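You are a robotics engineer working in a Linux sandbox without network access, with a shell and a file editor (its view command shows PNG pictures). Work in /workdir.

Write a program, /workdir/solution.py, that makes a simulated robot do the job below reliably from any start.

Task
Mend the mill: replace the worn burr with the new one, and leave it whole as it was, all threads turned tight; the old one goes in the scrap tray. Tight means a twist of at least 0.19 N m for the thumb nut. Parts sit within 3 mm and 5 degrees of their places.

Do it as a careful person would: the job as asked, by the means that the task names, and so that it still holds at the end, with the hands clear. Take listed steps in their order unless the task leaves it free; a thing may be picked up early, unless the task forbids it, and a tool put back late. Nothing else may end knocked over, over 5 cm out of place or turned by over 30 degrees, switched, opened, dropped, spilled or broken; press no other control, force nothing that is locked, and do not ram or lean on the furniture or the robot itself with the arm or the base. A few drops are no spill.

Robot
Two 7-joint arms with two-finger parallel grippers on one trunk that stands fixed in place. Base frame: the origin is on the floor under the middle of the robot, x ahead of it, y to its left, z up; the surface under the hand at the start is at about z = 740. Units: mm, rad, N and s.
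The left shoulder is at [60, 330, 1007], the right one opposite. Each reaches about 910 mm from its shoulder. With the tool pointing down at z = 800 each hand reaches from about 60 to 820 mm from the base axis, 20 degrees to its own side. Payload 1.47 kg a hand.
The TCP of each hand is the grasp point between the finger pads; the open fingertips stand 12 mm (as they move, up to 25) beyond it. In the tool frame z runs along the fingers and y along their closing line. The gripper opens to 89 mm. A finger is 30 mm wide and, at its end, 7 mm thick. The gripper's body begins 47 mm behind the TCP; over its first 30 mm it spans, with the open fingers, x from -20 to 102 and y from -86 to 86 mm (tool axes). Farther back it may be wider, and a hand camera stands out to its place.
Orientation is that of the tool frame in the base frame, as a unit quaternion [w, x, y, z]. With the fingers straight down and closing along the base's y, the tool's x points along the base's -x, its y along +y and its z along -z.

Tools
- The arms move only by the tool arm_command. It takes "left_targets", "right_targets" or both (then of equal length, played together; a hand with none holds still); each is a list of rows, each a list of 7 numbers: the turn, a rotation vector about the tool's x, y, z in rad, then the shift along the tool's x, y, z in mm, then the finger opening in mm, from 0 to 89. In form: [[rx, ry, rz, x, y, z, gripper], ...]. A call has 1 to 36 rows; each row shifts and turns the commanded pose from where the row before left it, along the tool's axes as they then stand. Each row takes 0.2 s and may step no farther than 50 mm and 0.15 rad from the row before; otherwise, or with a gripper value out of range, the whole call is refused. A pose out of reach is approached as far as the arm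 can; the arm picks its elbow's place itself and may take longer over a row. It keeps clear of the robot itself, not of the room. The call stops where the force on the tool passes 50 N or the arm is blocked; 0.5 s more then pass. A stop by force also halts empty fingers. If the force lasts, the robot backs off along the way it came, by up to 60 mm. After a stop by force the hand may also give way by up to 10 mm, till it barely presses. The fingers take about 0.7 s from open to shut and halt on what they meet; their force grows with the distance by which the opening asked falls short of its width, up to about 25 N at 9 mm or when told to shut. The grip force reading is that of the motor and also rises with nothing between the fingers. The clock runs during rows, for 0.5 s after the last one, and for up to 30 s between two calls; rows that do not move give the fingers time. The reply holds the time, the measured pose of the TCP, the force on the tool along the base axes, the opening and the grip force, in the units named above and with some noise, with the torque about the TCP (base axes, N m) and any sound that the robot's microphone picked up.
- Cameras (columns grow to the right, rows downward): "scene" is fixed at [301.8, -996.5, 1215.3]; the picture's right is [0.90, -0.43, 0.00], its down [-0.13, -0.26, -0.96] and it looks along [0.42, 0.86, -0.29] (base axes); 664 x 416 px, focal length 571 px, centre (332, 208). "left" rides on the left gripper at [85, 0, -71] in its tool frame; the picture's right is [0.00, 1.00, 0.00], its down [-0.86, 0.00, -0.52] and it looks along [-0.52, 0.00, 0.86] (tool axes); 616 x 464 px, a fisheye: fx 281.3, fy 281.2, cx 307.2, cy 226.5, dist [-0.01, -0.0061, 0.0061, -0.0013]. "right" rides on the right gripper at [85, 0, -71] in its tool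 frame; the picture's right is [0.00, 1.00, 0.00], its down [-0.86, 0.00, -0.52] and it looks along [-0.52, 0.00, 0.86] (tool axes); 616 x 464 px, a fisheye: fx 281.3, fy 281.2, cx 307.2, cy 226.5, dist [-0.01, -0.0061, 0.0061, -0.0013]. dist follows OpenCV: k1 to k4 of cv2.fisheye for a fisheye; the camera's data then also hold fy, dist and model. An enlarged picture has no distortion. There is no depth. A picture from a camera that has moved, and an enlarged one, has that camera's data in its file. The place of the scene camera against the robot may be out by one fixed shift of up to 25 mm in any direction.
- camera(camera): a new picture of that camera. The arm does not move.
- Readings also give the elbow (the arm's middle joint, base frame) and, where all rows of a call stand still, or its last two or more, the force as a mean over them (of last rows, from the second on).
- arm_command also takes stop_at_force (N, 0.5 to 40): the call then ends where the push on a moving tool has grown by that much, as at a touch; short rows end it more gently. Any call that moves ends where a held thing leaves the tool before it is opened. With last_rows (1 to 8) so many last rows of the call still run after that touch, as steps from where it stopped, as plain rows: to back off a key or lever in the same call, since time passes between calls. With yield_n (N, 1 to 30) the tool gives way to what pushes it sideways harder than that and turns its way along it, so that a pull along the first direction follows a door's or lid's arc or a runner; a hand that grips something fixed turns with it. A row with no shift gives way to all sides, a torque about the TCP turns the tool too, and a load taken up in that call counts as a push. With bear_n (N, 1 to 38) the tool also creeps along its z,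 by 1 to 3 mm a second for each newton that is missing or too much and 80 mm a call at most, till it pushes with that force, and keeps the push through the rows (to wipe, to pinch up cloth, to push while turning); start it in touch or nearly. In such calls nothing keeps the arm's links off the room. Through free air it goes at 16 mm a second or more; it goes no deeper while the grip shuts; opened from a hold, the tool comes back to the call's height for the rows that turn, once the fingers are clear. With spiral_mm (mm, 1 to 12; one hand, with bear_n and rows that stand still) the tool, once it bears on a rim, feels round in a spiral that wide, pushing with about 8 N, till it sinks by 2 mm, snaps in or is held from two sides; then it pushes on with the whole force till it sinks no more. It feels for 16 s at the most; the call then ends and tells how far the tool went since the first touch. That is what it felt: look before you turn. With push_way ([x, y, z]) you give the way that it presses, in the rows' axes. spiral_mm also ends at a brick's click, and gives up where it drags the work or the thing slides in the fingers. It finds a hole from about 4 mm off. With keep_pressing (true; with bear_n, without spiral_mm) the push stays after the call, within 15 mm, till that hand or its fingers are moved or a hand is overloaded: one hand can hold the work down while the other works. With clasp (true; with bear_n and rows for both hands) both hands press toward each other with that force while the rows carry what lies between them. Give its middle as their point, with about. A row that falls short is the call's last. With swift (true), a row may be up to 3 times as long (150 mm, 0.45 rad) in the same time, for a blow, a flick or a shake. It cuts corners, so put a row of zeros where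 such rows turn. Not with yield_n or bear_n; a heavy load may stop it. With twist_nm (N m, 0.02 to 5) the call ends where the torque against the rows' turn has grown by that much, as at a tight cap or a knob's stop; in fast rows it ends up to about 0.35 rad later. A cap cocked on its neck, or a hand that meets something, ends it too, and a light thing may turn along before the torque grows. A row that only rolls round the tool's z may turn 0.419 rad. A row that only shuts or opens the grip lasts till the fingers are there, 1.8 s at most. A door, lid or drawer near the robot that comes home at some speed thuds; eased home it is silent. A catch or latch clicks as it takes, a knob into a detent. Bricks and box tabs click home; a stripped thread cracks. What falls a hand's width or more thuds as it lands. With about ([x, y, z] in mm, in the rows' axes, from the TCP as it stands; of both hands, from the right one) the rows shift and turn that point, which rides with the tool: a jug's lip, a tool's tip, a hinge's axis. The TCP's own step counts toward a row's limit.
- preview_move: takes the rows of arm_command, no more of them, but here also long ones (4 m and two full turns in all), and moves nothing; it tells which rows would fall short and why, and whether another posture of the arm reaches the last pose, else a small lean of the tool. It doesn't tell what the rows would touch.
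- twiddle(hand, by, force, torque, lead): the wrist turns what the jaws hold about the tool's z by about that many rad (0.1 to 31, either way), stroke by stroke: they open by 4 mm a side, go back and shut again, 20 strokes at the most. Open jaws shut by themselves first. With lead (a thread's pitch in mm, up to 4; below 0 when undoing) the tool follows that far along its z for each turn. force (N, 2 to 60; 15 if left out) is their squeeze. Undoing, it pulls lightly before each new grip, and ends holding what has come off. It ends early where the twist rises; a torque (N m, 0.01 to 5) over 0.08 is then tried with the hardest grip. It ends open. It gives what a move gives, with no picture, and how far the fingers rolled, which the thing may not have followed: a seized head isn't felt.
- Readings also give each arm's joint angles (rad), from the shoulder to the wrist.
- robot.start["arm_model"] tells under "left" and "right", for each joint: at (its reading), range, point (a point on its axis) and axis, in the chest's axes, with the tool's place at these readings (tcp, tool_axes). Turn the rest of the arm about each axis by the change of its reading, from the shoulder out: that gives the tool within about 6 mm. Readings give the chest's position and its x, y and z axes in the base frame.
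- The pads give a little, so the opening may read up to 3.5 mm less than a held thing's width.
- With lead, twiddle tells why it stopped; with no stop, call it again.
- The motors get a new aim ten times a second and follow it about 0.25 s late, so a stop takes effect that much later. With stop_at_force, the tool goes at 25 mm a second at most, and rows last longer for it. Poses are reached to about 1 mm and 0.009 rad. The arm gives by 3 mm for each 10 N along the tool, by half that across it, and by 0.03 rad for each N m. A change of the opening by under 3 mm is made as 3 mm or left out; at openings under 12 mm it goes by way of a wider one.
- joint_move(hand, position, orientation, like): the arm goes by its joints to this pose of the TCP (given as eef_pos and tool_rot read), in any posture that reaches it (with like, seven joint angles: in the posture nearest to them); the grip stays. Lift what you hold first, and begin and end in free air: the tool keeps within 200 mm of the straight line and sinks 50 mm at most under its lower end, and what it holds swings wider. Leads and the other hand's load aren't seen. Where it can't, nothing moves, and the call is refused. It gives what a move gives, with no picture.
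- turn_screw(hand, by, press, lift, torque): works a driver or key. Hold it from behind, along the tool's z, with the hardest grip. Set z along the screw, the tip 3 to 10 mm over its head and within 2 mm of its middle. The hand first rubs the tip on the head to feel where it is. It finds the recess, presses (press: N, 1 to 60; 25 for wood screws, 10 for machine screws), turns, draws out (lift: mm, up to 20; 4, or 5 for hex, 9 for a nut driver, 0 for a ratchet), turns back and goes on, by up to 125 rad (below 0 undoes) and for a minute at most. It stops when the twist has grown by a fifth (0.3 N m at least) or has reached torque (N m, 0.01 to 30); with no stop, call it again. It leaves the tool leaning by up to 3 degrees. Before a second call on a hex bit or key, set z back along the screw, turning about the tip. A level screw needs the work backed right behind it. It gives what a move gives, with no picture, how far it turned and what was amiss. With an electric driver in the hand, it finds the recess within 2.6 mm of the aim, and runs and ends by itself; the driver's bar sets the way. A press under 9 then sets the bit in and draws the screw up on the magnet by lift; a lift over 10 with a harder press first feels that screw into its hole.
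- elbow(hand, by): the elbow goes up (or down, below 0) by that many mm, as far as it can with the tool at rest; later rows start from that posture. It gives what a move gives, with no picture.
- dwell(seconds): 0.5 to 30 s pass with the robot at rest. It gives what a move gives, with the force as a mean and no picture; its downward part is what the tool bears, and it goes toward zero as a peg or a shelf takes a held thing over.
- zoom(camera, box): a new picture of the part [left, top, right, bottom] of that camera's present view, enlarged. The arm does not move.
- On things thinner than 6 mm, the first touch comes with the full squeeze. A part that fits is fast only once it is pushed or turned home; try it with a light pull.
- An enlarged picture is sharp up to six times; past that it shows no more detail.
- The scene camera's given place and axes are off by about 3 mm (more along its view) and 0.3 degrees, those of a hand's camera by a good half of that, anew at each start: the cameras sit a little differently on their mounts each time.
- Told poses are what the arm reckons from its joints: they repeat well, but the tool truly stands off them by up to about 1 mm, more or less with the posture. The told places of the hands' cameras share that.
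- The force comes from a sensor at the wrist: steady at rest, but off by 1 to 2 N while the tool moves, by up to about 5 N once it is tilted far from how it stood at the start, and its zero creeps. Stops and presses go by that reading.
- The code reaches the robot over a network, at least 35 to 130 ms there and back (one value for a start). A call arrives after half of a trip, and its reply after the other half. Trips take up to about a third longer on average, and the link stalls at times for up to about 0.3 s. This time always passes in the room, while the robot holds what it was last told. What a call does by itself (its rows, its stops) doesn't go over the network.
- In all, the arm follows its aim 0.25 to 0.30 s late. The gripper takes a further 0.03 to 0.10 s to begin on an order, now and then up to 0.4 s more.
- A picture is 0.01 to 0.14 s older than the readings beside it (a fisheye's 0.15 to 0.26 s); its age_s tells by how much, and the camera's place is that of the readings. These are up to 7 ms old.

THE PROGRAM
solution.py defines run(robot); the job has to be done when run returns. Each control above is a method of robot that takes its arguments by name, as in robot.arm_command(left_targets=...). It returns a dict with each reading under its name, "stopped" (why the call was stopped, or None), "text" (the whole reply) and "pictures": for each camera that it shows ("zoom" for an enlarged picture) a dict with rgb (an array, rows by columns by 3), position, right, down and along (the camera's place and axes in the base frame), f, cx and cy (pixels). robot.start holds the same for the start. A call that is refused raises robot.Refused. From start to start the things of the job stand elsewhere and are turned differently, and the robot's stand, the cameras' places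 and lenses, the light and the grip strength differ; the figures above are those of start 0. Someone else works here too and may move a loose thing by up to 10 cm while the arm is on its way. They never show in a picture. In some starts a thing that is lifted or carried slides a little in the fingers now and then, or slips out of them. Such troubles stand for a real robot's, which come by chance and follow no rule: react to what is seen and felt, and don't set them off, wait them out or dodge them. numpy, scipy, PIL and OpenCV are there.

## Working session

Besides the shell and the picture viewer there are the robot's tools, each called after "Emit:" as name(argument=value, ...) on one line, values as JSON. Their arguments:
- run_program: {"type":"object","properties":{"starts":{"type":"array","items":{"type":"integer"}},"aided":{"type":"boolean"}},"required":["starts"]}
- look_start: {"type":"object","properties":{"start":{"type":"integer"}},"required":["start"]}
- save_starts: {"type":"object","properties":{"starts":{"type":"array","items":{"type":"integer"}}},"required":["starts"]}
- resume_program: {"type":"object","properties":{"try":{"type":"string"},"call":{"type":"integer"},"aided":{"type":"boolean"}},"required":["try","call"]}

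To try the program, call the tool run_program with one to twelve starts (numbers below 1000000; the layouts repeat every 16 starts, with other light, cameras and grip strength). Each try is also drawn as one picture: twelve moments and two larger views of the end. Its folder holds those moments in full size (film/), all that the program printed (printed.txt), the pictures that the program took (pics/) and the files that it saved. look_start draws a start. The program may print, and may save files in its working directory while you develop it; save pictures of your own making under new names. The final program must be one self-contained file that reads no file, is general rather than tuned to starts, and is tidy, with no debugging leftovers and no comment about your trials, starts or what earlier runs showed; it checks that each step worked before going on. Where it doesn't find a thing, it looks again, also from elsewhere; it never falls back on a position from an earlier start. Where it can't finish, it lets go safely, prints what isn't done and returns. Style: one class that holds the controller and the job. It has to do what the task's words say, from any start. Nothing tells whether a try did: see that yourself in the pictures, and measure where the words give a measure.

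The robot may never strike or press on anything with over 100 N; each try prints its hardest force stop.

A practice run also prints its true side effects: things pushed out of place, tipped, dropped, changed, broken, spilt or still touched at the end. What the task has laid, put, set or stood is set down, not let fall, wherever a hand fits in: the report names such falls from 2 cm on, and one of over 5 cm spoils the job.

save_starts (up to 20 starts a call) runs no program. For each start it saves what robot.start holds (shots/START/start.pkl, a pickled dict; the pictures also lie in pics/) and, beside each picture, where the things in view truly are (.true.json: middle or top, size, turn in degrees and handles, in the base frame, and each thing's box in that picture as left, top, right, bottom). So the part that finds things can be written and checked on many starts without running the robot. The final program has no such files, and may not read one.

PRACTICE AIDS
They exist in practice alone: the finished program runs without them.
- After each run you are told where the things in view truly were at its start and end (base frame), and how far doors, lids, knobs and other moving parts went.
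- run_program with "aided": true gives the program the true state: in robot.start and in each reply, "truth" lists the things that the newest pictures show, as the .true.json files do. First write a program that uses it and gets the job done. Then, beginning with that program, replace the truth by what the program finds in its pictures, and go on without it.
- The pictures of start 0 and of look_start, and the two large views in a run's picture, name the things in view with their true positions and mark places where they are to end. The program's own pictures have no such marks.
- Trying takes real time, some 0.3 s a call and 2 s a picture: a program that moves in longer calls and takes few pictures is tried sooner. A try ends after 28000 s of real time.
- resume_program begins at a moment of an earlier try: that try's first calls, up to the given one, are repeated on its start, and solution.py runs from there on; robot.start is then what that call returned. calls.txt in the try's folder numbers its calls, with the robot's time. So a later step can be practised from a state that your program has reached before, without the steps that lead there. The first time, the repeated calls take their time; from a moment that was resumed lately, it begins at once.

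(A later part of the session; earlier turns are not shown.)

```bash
        self.robot, self.reply, self.rested = robot, robot.start, False
        self.aim = {hand: self.pose(hand) for hand in SIDE}
        self.opening = dict.fromkeys(SIDE, 89.0)
        self.mount = {hand: inverse(self.aim[hand]) @ camera_frame(robot.start['pictures'][hand]) for hand in SIDE}
        self.lens = dict.fromkeys(SIDE, np.eye(4))
        self.table_tint = {}
        self.bare = np.zeros(GRID.shape[:2], bool)
        self.at = {}            # the pose of each known thing
        self.hand = 'right'     # the hand at work
        self.load = None        # the name of what it holds
        self.hold = None        # its pose in the load's frame
        self.upset = False      # whether the part in question may have fallen
        self.missed = []        # the grips that did not get to it

    # Moving

    def call(self, control, **arguments):
        self.reply = getattr(self.robot, control)(**arguments)
        self.rested = control == 'dwell'

    def pose(self, hand=None):
        hand = hand or self.hand
        turn = Rotation.from_quat(np.roll(self.reply[hand + '_tool_rot'], -1))
        return frame(self.reply[hand + '_eef_pos'], turn.as_rotvec())

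    def follow(self, steps, **options):
        """Moves the hand by steps given in its own axes; tells whether it got through them unstopped."""
        hand = self.hand
        rows = [np.round([*turn_of(step), *step[:3, 3], self.opening[hand]], 6).tolist() for step in steps]
        for first in range(0, len(rows), 36):
            self.call('arm_command', **{hand + '_targets': rows[first:first + 36]}, **options)
            if self.reply['stopped'] or 'bear_n' in options:
                self.aim[hand] = self.pose()
                return not self.reply['stopped']
        for step in steps:
            self.aim[hand] = self.aim[hand] @ step
        return True

    def move(self, target, step=30, **options):
        way = straight_way(self.hand, self.aim[self.hand], target, step)
        free = self.follow([inverse(here) @ there for here, there in zip(way, way[1:])], **options)
        if not free and 'stop_at_force' in options:
            reached = self.pose()
            self.aim[self.hand] = min(straight_way(self.hand, way[0], target, 0.3),
                                      key=lambda pose: norm((pose - reached)[:3, 3]))
        return free

    def grip(self, opening):
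        self.opening[self.hand] = opening
        self.follow([np.eye(4)])

    def roll(self, angle, opening, sink=0.0, **options):
        """Sets the opening, sinks a little and rolls round the tool's axis, clockwise for an angle above 0."""
        count = int(abs(angle) / 0.41) + 1
        self.opening[self.hand] = opening
        return self.follow([np.eye(4), frame((0, 0, sink))] + [frame(turn=(0, 0, angle / count))] * count, **options)

    def trim(self):
        """Draws the reckoned aim part of the way to the reading, which scatters round the true one."""
        off = inverse(self.aim[self.hand]) @ self.pose()
        share = 0.4 if norm(off[:3, 3]) < 3 else 1
        self.aim[self.hand] = self.aim[self.hand] @ frame(off[:3, 3] * share, turn_of(off) * share)

    def travel(self, target, opening=None):
        """Goes up as far as the things on the way demand, across, and down to the target."""
        self.trim()
        hand, start, posts = self.hand, self.aim[self.hand], self.posts()
        opening = self.opening[hand] if opening is None else opening
        balls = hand_shape(max(opening, self.reply[hand + '_opening']))
        if self.load:
            balls = np.vstack([balls, placed(inverse(self.hold), part_shape(PARTS[self.load]))])
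        height = TABLE
        for pose in straight_way(hand, start, target, 15):
            beside, above = distances(placed(pose, balls), np.vstack([posts, (0, 0, TABLE + 10, np.inf)]))
            height = max(height, pose[2, 3] + 12 - above[beside < 25].min())
        legs = [(at_height(start, height), 30)] * int(start[2, 3] < height - 1)
        legs += [(at_height(target, height), 40), (target, 25)] if target[2, 3] < height - 1 else [(target, 40)]
        for pose, step in legs:
            if not self.move(pose, step):
                self.check_load()
                raise LookupError(f'the {hand} hand was stopped on its way')
            self.trim()
        off = inverse(target) @ self.pose()
        if norm(off[:3, 3]) > 6 or norm(turn_of(off)) > 0.08:
            raise LookupError(f'the {hand} hand fell short of its aim')
        if opening != self.opening[hand]:
            self.grip(opening)
        self.check_load()

    def home(self):
        return standing((520, SIDE[self.hand] * 400), LOOKOUT + 20, SIDE[self.hand] * np.pi / 2) @ DOWN

    def unfold(self):
        """Takes the empty hand home by its joints, elbow up and wrist in the middle of its range."""
        hand, home = self.hand, self.home()
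        if self.pose()[2, 3] < LOOKOUT:
            self.move(within_reach(hand, at_height(self.aim[hand], LOOKOUT + 20)))
        like = [-SIDE[hand] * bearing(hand, home), 0.3, 0, 1.5, 0, 1.2, SIDE[hand] * twist_of(hand, home)]
        orientation = np.roll(Rotation.from_matrix(home[:3, :3]).as_quat(), 1)
        self.call('joint_move', hand=hand, position=home[:3, 3].tolist(), orientation=orientation.tolist(),
                  like=[float(angle) for angle in like])
        self.aim[hand] = self.pose()

    def use(self, hand):
        """Sends the hand at work home before the other one takes over, and unfolds an arm that has wound up."""
        if hand != self.hand:
            self.travel(self.home())
            self.hand = hand
        joints = self.reply[hand + '_joint angles']
        if abs(joints[2]) > 1.2 or joints[5] < 0:
            self.unfold()

    # Seeing

    def look(self, centre=None, size=0.0):
        """A view from the hand's camera: the whole of it, or enlarged to this size (mm) round a point."""
        hand = self.hand
        if not self.rested:
            self.call('dwell', seconds=0.5)
        if centre is None:
            picture = self.robot.camera(camera=hand)['pictures'][hand]
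        else:
            camera = dict(self.robot.start['pictures'][hand], pose=self.pose() @ self.mount[hand])
            half = np.clip(camera['f'] * size / norm(centre - camera['pose'][:3, 3]), 52, 200)
            middle = np.clip(project(camera, centre), half, np.array(camera['rgb'].shape[1::-1]) - half)
            box = [int(edge) for edge in (*middle - half, *middle + half)]
            picture = self.robot.zoom(camera=hand, box=box)['pictures']['zoom']
        return dict(picture, pose=camera_frame(picture) @ self.lens[hand], tool=self.pose(),
                    opening=self.reply[hand + '_opening'], table=self.table_tint.get(hand))

    def map_table(self):
        """Gives the whole view and notes where the table shows bare; the first look also gives its colour."""
        view = self.look()
        if view['table'] is None:
            pixels = project(view, GRID[20:-10, 20:-20])
            lit = sample(view['rgb'], pixels).max(-1) > 60
            view['table'] = self.table_tint[self.hand] = np.median(sample(tints(view['rgb']), pixels)[lit], 0)
        self.bare |= cv2.morphologyEx(bare_cells(view), cv2.MORPH_OPEN, np.ones((11, 11), np.uint8)) > 0
        return view

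    def posts(self, without=(), strange=False):
        """The known things as posts (x, y, top, radius); with strange, also all else that isn't bare table."""
        known = {name: [(*carried(pose, (x, 0, top)), radius) for x, radius, top in PARTS[name].posts]
                 for name, pose in self.at.items()}
        posts = [post for name in known if name not in (self.load, *without) for post in known[name]]
        if strange:
            cells = GRID[::4, ::4][~self.bare[::4, ::4]]
            cells = np.column_stack([cells[:, :2], np.full((len(cells), 2), (LOOKOUT, 0))])
            posts += list(cells[distances(cells, np.vstack(list(known.values())))[0].min(1) > 40])
        return np.reshape(posts, (-1, 4))

    def taken(self, name, point):
        """Whether another known thing stands at a point of the table."""
        posts = self.posts(without=[name, 'scrap tray'])
        return (norm(posts[:, :2] - point[:2], axis=1) < 0.75 * posts[:, 3] + 5)[posts[:, 2] < TABLE + 80].any()

    def find(self, name, guess, span=8, enough=0.45):
        """The pose of a part that rests within span of a guess, or None. One that is upset may lie anyhow."""
        part = PARTS[name]
        anyhow = self.upset and part.rests and not on_mill(guess)
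        view = self.look(level_axes(part, guess)[:3, 3] - (0, 0, part.pinch[2] * 0.3 * (not tipped(guess))),
                         span + part.extent + (30 if anyhow else 5))
        pose, score = fit_at_rest(view, part, guess, span)
        if anyhow:
            others = [fit_at_rest(view, part, other, 30) for other in resting_poses(part, carried(guess, part.handle))]
            pose, score = fit_at_rest(view, part, best([(pose, score), *others])[0], 3)
        if on_mill(guess):
            return pose if score > enough - 0.05 else None
        return pose if score > enough and (name == 'mill' or not self.taken(name, pose[:3, 3])) else None

    def find_tray(self):
        view = self.look()
        red = sample(likeness(view, RED), project(view, GRID + (0, 0, 20))) > 0.5
        count, labels, stats, _ = cv2.connectedComponentsWithStats(np.uint8(red))
        if count < 2:
            return None
        cells = GRID[labels == 1 + stats[1:, cv2.CC_STAT_AREA].argmax()]
        middle, sides, _ = cv2.minAreaRect(np.float32(cells[:, :2]))
        return standing(middle, TABLE + 4) if min(sides) > 50 else None

    def find_around(self, name, guess):
        """The pose of a thing that stands upright within a hand's length of a guess, or None."""
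        if name == 'scrap tray':
            return self.find_tray()
        part = PARTS[name]
        view = self.look(carried(guess, (0, 0, part.pinch[2] * 0.7)), 135 + part.extent)
        pose, score = fit_at_rest(view, part, guess, 130)
        return self.find(name, pose, 8, 0.55) if score > 0.35 else None

    def locate(self, name, near, hand):
        """Looks for a thing from above: near a pose, over whatever might be it, and over the whole table."""
        part, yaw = PARTS[name], yaw_of(near)
        tiles = [standing((x, y), TABLE, yaw) for x in (450, 650, 850) for y in range(-500, 501, 200)]
        guesses = sorted(tiles, key=lambda tile: apart(tile, near) + 300 * (tile[1, 3] * SIDE[hand] < -150))
        guesses, sighted = [standing(near[:2, 3], TABLE, yaw), *guesses], []
        while guesses:
            guess = guesses.pop(0)
            lookout = {hand: standing(guess[:2, 3], LOOKOUT, SIDE[hand] * np.pi / 2) @ DOWN for hand in SIDE}
            self.use(min(SIDE, key=lambda other: strain(other, lookout[other]) + 1000 * (other != hand)))
            self.travel(within_reach(self.hand, lookout[self.hand]), 89 if self.upset else None)
            view = self.map_table()
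            place = self.find_around(name, guess)
            for point in small_things(view, part.colour) if self.upset else ():
                spot = standing(point, TABLE, yaw)
                if place is not None or self.taken(name, point):
                    continue
                if apart(spot, guess) < 60:
                    place = self.find(name, spot @ frame(-np.array(part.handle) * (1, 1, 0)), 8, 0.55)
                elif all(apart(spot, other) > 40 for other in sighted):
                    guesses.insert(0, spot)
                    sighted.append(spot)
            if place is not None:
                self.at[name] = place
                return place
        raise RuntimeError(f'the {name} is nowhere to be seen')

    def measure_mill(self):
        """Views the mill from several sides and solves for its axis and for the true seat of the hand's camera."""
        mill, rough, marks, low = PARTS['mill'], self.at['mill'], [], ABOVE_MILL + 30
        for z, twist in ((LOOKOUT, 1.0), (low, 1.8), (low, 0), (low, -1.8), (LOOKOUT, -1.8)):
            self.move(within_reach(self.hand, self.over_mill(z, twist)))
            view = self.look(carried(rough, mill.pinch), 0.45 * (z - TABLE - 75))
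            pose, score = fit_part(view, mill, rough, (8, 8, 8, 0, 0, 0))
            pairs = outline(mill, pose, view)
            pixels, normals = traced(view, carried(pose, pairs))
            found, weight = nearest_edges(edge_field(view, 1.0), pixels, normals, 2.5)
            weight = weight / np.hypot(1, ((pixels - found) * normals).sum(1) / 0.7)
            marks += [(view, pairs[0], found, normals * weight[:, None])] * int(score > 0.5)
        if len(marks) < 4:
            raise RuntimeError('the mill could not be measured')

        def misses(guess):
            lens, place = frame(guess[:3], guess[3:6] / 1000), standing(guess[6:], TABLE, yaw_of(rough))
            return np.concatenate([guess[:3] / 2, guess[3:6] / 3] + [
                ((project(dict(view, pose=view['pose'] @ lens), carried(place, points)) - found) * normals).sum(1)
                for view, points, found, normals in marks])

        solved = least_squares(misses, [0] * 6 + list(rough[:2, 3])).x
        self.lens[self.hand] = frame(solved[:3], solved[3:6] / 1000)
        self.at['mill'] = standing(solved[6:], TABLE, self.crank_yaw(standing(solved[6:], TABLE)))

    def crank_yaw(self, mill):
        """Where the crank points on the mill."""
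        for twist in (1.0, -1.0, 0.0):
            self.travel(within_reach(self.hand, self.over_mill(LOOKOUT, twist)))
            arm = self.find('crank arm', raised(mill, PARTS['crank'].seat))
            if arm is not None:
                return yaw_of(arm)
        raise RuntimeError('the crank is not to be seen on the mill')

    def over_mill(self, z, twist):
        mill = self.at['mill']
        return standing(mill[:2, 3], z, bearing(self.hand, mill) + np.pi + twist) @ DOWN

    def seat(self, name):
        return raised(self.at['mill'], PARTS[name].seat)

    def in_tray(self, place):
        return apart(place, self.at['scrap tray']) < 55

    # Holding

    def load_pose(self):
        return self.pose() @ inverse(self.hold)

    def check_load(self):
        """Raises if the opening shows that the load has left the fingers, and notes where to look for it."""
        name = self.load
        if name and not PARTS[name].width[0] < self.reply[self.hand + '_opening'] < PARTS[name].width[1]:
            place, self.load = self.load_pose(), None
            threaded = apart(place, self.at['mill']) < 10
            self.at[name] = standing(place[:2, 3], self.seat(name)[2, 3] if threaded else TABLE, yaw_of(place))
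            raise LookupError(f'the {name} is not in the fingers')

    def inspect_hold(self):
        """Measures how the load sits in the fingers, also if it has swung round; tells whether it showed clearly."""
        part, guess, tool = PARTS[self.load], self.load_pose(), self.pose()
        pads = carried(tool, (0, 0, part.depth))
        axes = standing(pads, pads[2], heading_of(tool))
        view = self.look(carried(guess, skin(part)).mean(0) * 0.5 + pads * 0.5, 25 + min(part.extent, 46))
        span = (*part.slack, min(part.spin, 0.3))
        pose, score = fit_part(view, part, guess, span, axes)
        if score < 0.55:
            swung = [axes @ frame(turn=(0, swing, 0)) @ inverse(axes) @ guess for swing in np.arange(-1.5, 1.6, 0.3)]
            pose, score = best([(pose, score + 0.05)] + [fit_part(view, part, one, span, axes) for one in swung])
        self.check_load()
        if score > 0.5:
            self.hold = inverse(pose) @ tool
        return score > 0.5

    def facing(self, xy, z, heading):
        """The pose in which the load stands at a point with the hand at this heading."""
        return standing(xy, z, heading - heading_of(self.hold))

    def nearest_to(self, goal):
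        """The goal of the load, tilted as little as the hand's lean allows."""
        axes = standing(goal[:2, 3], goal[2, 3], heading_of(goal @ self.hold))
        tilted = axes @ frame(turn=(0, -overlean(self.hold), 0)) @ inverse(axes) @ goal
        return resting(PARTS[self.load], tilted, goal[2, 3])

    def plan_grip(self, name, place, hand):
        """The hand and its pose that take a part with room all round, and with the reach to lift and seat it."""
        part = PARTS[name]
        posts = self.posts(without=list(PARTS) if on_mill(place) else [name], strange=not on_mill(place))
        if name == 'thumb nut' and on_mill(place):
            return hand, standing(place[:2, 3], place[2, 3], heading_of(self.over_mill(0, -STROKE))) @ grip_on(part)

        def cost(option):
            taker, tool = option
            hold, poses = inverse(place) @ tool, [tool]
            if taker == hand == 'right' and not tipped(place):
                yaw = yaw_of(self.seat(name)) if name in ('crank', 'hopper') else -part.heading - heading_of(hold)
                poses += [standing(self.at['mill'][:2, 3], ABOVE_MILL, yaw) @ hold]
            return (max(strain(taker, pose) for pose in poses) + 10 * max(0, overreach(taker, raised(tool, 100)))
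                    + 2 * max(0, 20 - room(tool, hand_shape(part.gap), posts)) + 200 * (taker != hand)
                    + 10 * abs(wrapped(heading_of(tool) - SIDE[taker] * part.heading))
                    + 60 * abs(lean_of(hold)) + 300 * abs(overlean(hold))
                    + 300 * sum(norm((inverse(tool) @ other - np.eye(4)) * (1, 1, 1, 0.02)) < 0.6
                                for who, other in self.missed if who == taker))

        return min(((taker, tool) for taker in ([hand] if on_mill(place) else SIDE) for tool in grips(part, place)),
                   key=cost)

    def take(self, name, hand):
        """Picks a part off the mill or the table, with this hand if it can, and lifts it clear."""
        part, place = PARTS[name], self.at[name]
        taker, tool = self.plan_grip(name, place, hand)
        self.use(taker)
        self.missed.append((taker, tool))
        self.travel(tool @ BACK, part.gap)
        seen = self.find(name, place, 12)
        if seen is None:
            self.at[name] = standing(place[:2, 3], TABLE, yaw_of(place))
            raise LookupError(f'the {name} is not where it was')
        if on_mill(seen) and name != 'hopper':
            seen = standing(self.at['mill'][:2, 3], seen[2, 3] if abs((seen - place)[2, 3]) > 4 else place[2, 3],
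                            yaw_of(seen))
        self.missed.pop()
        self.at[name] = seen
        taker, tool = self.plan_grip(name, seen, hand)
        self.use(taker)
        self.missed.append((taker, tool))
        if norm(turn_of(inverse(tool) @ self.pose())) > 0.3:
            self.travel(tool @ BACK, part.gap)
        if not (self.move(tool @ BACK) and self.move(tool, 5, stop_at_force=6)):
            raise LookupError(f'the fingers touched something on their way to the {name}')
        self.missed.pop()
        if name == 'thumb nut' and on_mill(seen):
            self.unscrew()
        self.grip(0)
        self.load, self.hold = name, inverse(seen) @ tool
        self.check_load()
        self.lift()

    def lift(self):
        """Draws the load straight up, off the spindle or a little off the table."""
        place = self.load_pose()
        rise = ABOVE_MILL - place[2, 3] if apart(place, self.at['mill']) < 10 else 15
        free = self.move(raised(self.aim[self.hand], rise), 5, stop_at_force=25)
        self.check_load()
        if not free:
            raise LookupError(f'the {self.load} did not lift freely')

    def line_up(self, goal, clear):
        """Brings the load this far above its goal and corrects for its seat in the fingers, if that shows."""
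        lean = lean_of(self.hold)
        self.travel(raised(self.nearest_to(goal), clear) @ self.hold)
        shown = self.inspect_hold()
        if abs(wrapped(lean_of(self.hold) - lean)) > 0.4:
            raise LookupError(f'the {self.load} has swung round in the fingers')
        self.move(raised(self.nearest_to(goal), clear) @ self.hold, 10)
        return shown

    def lower(self, goal, force):
        """Lowers the load straight down till it touches; gives the height that is then left to its goal."""
        lowest = (self.nearest_to(goal) @ self.hold)[2, 3]
        self.move(at_height(self.aim[self.hand], lowest - 4), 4, stop_at_force=force)
        self.check_load()
        return self.pose()[2, 3] - lowest

    def release(self, goal):
        """Opens, backs off along the fingers and gives the pose in which the part is then seen."""
        name, self.load = self.load, None
        self.at[name] = goal
        self.grip(PARTS[name].gap)
        self.move(self.aim[self.hand] @ BACK, 12)
        seen = self.find(name, goal)
        if seen is None:
            raise LookupError(f'the {name} is not where it was put')
        self.at[name] = seen
        if tipped(seen):
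            raise LookupError(f'the {name} does not stand upright yet')
        return seen

    def set_down(self, goal, clear):
        self.line_up(goal, clear)
        if self.lower(goal, 3) > 12:
            self.bare &= norm((GRID - goal[:3, 3])[..., :2], axis=-1) > 40
            raise LookupError(f'something is in the way under the {self.load}')
        return self.release(goal)

    def recover(self):
        """Leaves the hand empty and in free air after a step has gone wrong."""
        self.upset = True
        for _ in range(3):
            try:
                self.check_load()
                if self.load:
                    self.lift()
                    self.park()
            except LookupError as trouble:
                print(f'Setting down: {trouble}.')
        if self.load:
            self.move(at_height(self.aim[self.hand], TABLE + 10), 5, stop_at_force=4)
            self.at[self.load], self.load = standing(self.load_pose()[:2, 3], TABLE), None
        if self.opening[self.hand] == 0:
            self.grip(min(89, self.reply[self.hand + '_opening'] + 20))
        if self.pose()[2, 3] < ABOVE_MILL + 30:
            self.move(self.aim[self.hand] @ BACK, 5, stop_at_force=10)

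    # The job

    def park(self):
        """Stands the load on a free spot near the mill, which both hands reach if the other one needs it next."""
        name, hand, part = self.load, self.hand, PARTS[self.load]
        hands = list(SIDE) if name == 'worn burr' or hand == 'left' else [hand]
        posts, fingers, body = self.posts(strange=True), hand_shape(part.gap), part_shape(part)
        leaning = abs(lean_of(self.hold)) > 0.4

        def distance(goal):
            far = [norm(from_shoulder(other, goal)[:2]) for other in hands]
            return apart(goal, self.at['mill']) + 10 * max(0, max(far) - 620) + 10 * max(0, 400 - min(far))

        def cost(goal):
            place = self.nearest_to(goal)
            return (distance(goal) + strain(hand, place @ self.hold) + 10 * max(0, 70 - room(place, body, posts))
                    + 10 * max(0, 25 - room(place @ self.hold, fingers, posts)))

        def headings(cell):
            """A leaning hand leans across its arm, which keeps the wrist bent."""
            across_arm = bearing(hand, frame(cell)) + np.array([-1, 1]) * np.pi / 2
            return across_arm if leaning else [SIDE[hand] * part.heading]

        cells = GRID[::5, ::5][self.bare[::5, ::5]]
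        goals = [self.facing(cell, TABLE, heading) for cell in cells for heading in headings(cell)]
        self.set_down(min(sorted(goals, key=distance)[:500], key=cost), 25)

    def scrap(self):
        """Stands the load in the middle of the tray."""
        for _ in range(4):
            goal = self.facing(self.at['scrap tray'][:2, 3], TABLE + 4, SIDE[self.hand] * np.pi / 2)
            self.travel(raised(goal, 60) @ self.hold)
            tray = self.find_tray()
            if tray is None:
                raise LookupError('the scrap tray is not where it was')
            self.at['scrap tray'] = tray
            if apart(tray, goal) < 15:
                break
        seen, tray = self.set_down(goal, 60), self.find_tray()
        if tray is not None:
            self.at['scrap tray'] = tray
        if not self.in_tray(seen):
            raise LookupError('the worn burr is not in the tray')

    def fit(self):
        """Lowers the load over the spindle on to its seat. Where it catches, it is lifted and then felt in."""
        name, seat = self.load, self.seat(self.load)
        if name in ('new burr', 'thumb nut'):
            seat = self.facing(seat[:2, 3], seat[2, 3], -np.pi / 2)
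        goal = raised(seat, THREAD_START * (name == 'thumb nut'))
        if not self.line_up(goal, ABOVE_MILL - goal[2, 3]):
            raise LookupError(f'the {name} does not show clearly in the fingers')
        left = self.lower(goal, 5)
        for feel in (False, True, False, True):
            if left < 1.6:
                break
            if feel:
                self.follow([np.eye(4)] * 3, bear_n=8, spiral_mm=3, push_way=(-self.pose()[2, :3]).tolist())
            else:
                self.trim()
                self.move(raised(goal, left + 6) @ self.hold, 3)
            left = self.lower(goal, 5)
        if left > 2.5:
            raise LookupError(f'the {name} stays {left:.0f} mm above its seat')
        if name == 'thumb nut':
            self.screw_on()
            self.tighten()
        off = inverse(seat) @ self.release(seat)
        if norm(off[:3, 3]) > 2.7 or name == 'crank' and abs(yaw_of(off)) > 0.05:
            raise LookupError(f'the {name} is not on its seat')

    def unscrew(self):
        """Turns the nut off stroke by stroke, till it follows a light pull."""
        lead = PITCH * STROKE / np.pi
        needed = (THREAD_START + (self.seat('thumb nut') - self.at['thumb nut'])[2, 3]) / lead
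        for stroke in range(1, 20):
            self.roll(-2 * STROKE, 0, -0.7 * lead)
            here = self.aim[self.hand]
            if stroke >= needed:
                if self.move(raised(here, 8), 1.2, stop_at_force=9):
                    return
                self.move(here)
            self.roll(2 * STROKE, 36, -0.3 * lead * (stroke < needed))
            if stroke >= needed:
                self.move(raised(self.aim[self.hand], -0.7 * lead))
        raise RuntimeError('the thumb nut does not come off')

    def screw_on(self):
        """Starts the nut about its own axis, then runs it down stroke by stroke till the twist rises."""
        lead, upright = PITCH * STROKE / np.pi, grip_on(PARTS['thumb nut'])
        lowest = (self.seat('thumb nut') @ upright)[2, 3]
        turn = inverse(self.hold) @ frame((0, 0, -0.14 * PITCH / (2 * np.pi)), (0, 0, -0.14)) @ self.hold
        self.follow([turn] * int((twist_of(self.hand, self.aim[self.hand]) + STROKE) / 0.14), twist_nm=0.15)
        self.hold = upright
        for stroke in range(1, 16):
            self.roll(-2 * STROKE, 36)
            self.trim()
            self.move(self.over_mill(lowest + max(0, THREAD_START - stroke * lead) + 0.5, STROKE))
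            if not self.roll(2 * STROKE, 0, 0.5, twist_nm=0.15):
                return
            self.check_load()
        raise LookupError('the thumb nut does not take the thread')

    def tighten(self):
        """Turns the nut on slowly, reading the twist, till that is well past what is asked."""
        start = self.over_mill((self.seat('thumb nut') @ self.hold)[2, 3], 1.0)
        for _ in range(5):
            self.grip(36)
            self.move(start)
            self.trim()
            self.move(start)
            zero, peak = self.reply[self.hand + '_wrist_torque'][2], 0.0
            self.grip(0)
            for _ in range(20):
                self.follow([frame(turn=(0, 0, 0.03))] * 2 + [np.eye(4)] * 2)
                twist = self.reply[self.hand + '_wrist_torque'][2] - zero
                peak = max(peak, twist)
                if twist >= 0.28 or peak >= 0.23 and twist < peak - 0.03:
                    return
        raise RuntimeError('the thumb nut does not get tight')

    def survey(self):
        """Finds the tray, the mill and the new burr before anything is taken apart."""
        for self.hand in SIDE:
            self.unfold()
            self.map_table()
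        self.locate('scrap tray', standing((520, 330), TABLE), 'left')
        self.locate('mill', standing((600, -50), TABLE), 'right')
        self.measure_mill()
        self.at.update({name: self.seat(name) for name in STACK})
        self.locate('new burr', frame((0, -150, 0)) @ self.at['mill'], 'right')

    def shift(self, name, put):
        """Takes a part and puts it somewhere; starts over when it slips, is moved or doesn't fit.

        A part that has fallen over, or beyond the reach of the hand that needs it, is first stood on a free spot.
        """
        hand, self.upset, self.missed = 'left' if put == self.scrap else 'right', False, []
        for _ in range(10):
            try:
                if put == self.scrap and self.upset:
                    self.locate('scrap tray', self.at['scrap tray'], hand)
                if not on_mill(self.at[name]):
                    self.locate(name, self.at[name], hand)
                if put == self.scrap and self.in_tray(self.at[name]):
                    return
                self.take(name, hand)
                step = put if self.hand == hand and abs(lean_of(self.hold)) < 0.6 else self.park
                step()
                if step == put:
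                    return
            except LookupError as trouble:
                print(f'Trying again: {trouble}.')
                self.recover()
        raise RuntimeError(f'the {name} could not be moved')

    def mend(self):
        off = [(f'take off the {name}', name, self.park) for name in STACK[::-1]]
        on = [(f'fit the {name}', name, self.fit) for name in ('new burr', *STACK[1:])]
        steps = off + [('put the worn burr in the scrap tray', 'worn burr', self.scrap)] + on
        try:
            self.survey()
            for _ in range(2):
                while steps:
                    self.shift(*steps[0][1:])
                    steps.pop(0)
                if abs(wrapped(self.crank_yaw(self.at['mill']) - yaw_of(self.at['mill']))) < 0.07:
                    break
                steps = off[:2] + on[-2:]
            else:
                raise RuntimeError('the crank does not point as it did')
            print('The mill is mended.')
        except (LookupError, RuntimeError, self.robot.Refused) as trouble:
            print(f'Stopped: {trouble}. Not done: {", ".join(step[0] for step in steps) or "the last check"}.')
        self.withdraw()

    def withdraw(self):
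        """Lets go of what is still held and takes the hand clear."""
        try:
            self.recover()
            self.travel(self.home())
        except (LookupError, RuntimeError, self.robot.Refused) as trouble:
            print(f'Not home: {trouble}.')


def run(robot):
    MillMender(robot).mend()
E
python - <<'E'
s=open('/workdir/dev/hook.py').read()
a=s.index('_fit = fit_part'); b=s.index('def _wrap')
s=s[:a]+'''_fit = fit_part
class _Q: view = None; fits = []
def _flush():
    if not _Q.fits: return
    who, name, pose, span, p, s, view, T = _Q.fits[-1] if _Q.fits[-1][0] != 'inspect_hold' else max(_Q.fits, key=lambda f: f[5])
    d = inverse(pose) @ p; _D.k += 1; tl = lambda q: np.degrees(np.arccos(np.clip(q[2, 2], -1, 1)))
    alt = ''
    if len(_Q.fits) > 1:
        by = {}
        for f in _Q.fits: k = int(round(tl(f[2]) / 10) * 10); by[k] = max(by.get(k, -1), f[5])
        alt = ' alt ' + ' '.join('%d:%.2f' % kv for kv in sorted(by.items()))
    print(_t(), '   %02d %s %s span %d score %.2f at %s tilt %.0f d %s %s%s%s' % (_D.k, who, name, span[0], s, p[:3, 3], tl(p), d[:3, 3], np.degrees(turn_of(d)), _vs(name, p), alt))
    _pk.dump(dict(view, rgb=cv2.imencode('.jpg', view['rgb'], [1, 95])[1], truth=T, name=name, guess=_Q.fits[0][2], span=span, found=p, score=s), open('%02d_%s_%s.pkl' % (_D.k, who, name.replace(' ', '')), 'wb'))
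    _Q.fits = []
def fit_part(view, part, pose, span, axes=None):
    p, s = _fit(view, part, pose, span, axes); name = [n for n in PARTS if PARTS[n] is part][0]
    f = _sys._getframe(1)
    while f.f_code.co_name in ('fit_at_rest', '<listcomp>'): f = f.f_back
    if view is not _Q.view: _flush()
    _Q.view = view; _Q.fits.append((f.f_code.co_name, name, pose, span, p, s, view, dict(_D.T)))
    return p, s
'''+s[b:]
s=s.replace("_D.m = m; _call(m, control, **a)","_D.m = m; _flush(); _call(m, control, **a)")
s=s.replace("r = f(m, *a, **k); after(m, r, *a); return r","r = f(m, *a, **k); _flush(); after(m, r, *a); return r")
s=s.replace("""lambda m, r, n, p: print(_t(), 'PLAN', n, 'heading %.0f' % np.degrees(r[0]), 'tilt %.0f' % np.degrees(np.arccos(-r[1][2, 2]))))""","""lambda m, r, n, p, h: print(_t(), 'PLAN', n, r[0], 'heading %.0f lean %.0f twist %.2f rel %.0f' % (np.degrees(heading_of(r[1])), np.degrees(lean_of(r[1])), twist_of(*r), np.degrees(lean_of(inverse(p) @ r[1])))))""")
s=s.replace("_wrap('take', lambda m, r, n:","_wrap('unfold', lambda m, r: print(_t(), 'UNFOLD', _state(m)))\n_wrap('take', lambda m, r, n, h:")
s=s.replace("'mill %.2f %.2f' % tuple(m.at['mill'][:2, 3])","'mill %.2f %.2f' % tuple(m.at['mill'][:2, 3]), 'yaw %.1f' % np.degrees(yaw_of(m.at['mill']))")
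s=s.replace("""    if name == 'crank': c[:2] -= 43 * np.array([np.cos(a), np.sin(a)])
    return c, t""","""    if name.startswith('crank'): c[:2] -= 43 * np.array([np.cos(a), np.sin(a)])
    return c, t""")
s=s.replace("_TN = {'crank': 'mill crank',","_TN = {'crank': 'mill crank', 'crank arm': 'mill crank',")
s=s.replace("""    return '' if r is None else ' err""","""    if r is not None and (r[1].get('tilt') or 0) > 15:
        return ' cerr %s tilt %s' % (carried(pose, {'crank': (43, 0, 19), 'thumb nut': (0, 0, 8.5), 'hopper': (0, 0, 30)}.get(name, (0, 0, 23))) - r[1]['centre'], r[1]['tilt'])
    return '' if r is None else ' err""")
s=s.replace("'%s p %s tw %.2f F","'%s p %s ln %.0f tw %.2f F").replace("np.array(d[h + '_eef_pos']), twist_of","np.array(d[h + '_eef_pos']), np.degrees(lean_of(m.pose())), twist_of")
open('/workdir/dev/hook.py','w').write(s)
E
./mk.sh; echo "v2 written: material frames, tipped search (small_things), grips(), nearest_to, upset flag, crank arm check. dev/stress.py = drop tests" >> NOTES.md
```

```text
1212 solution.py
```

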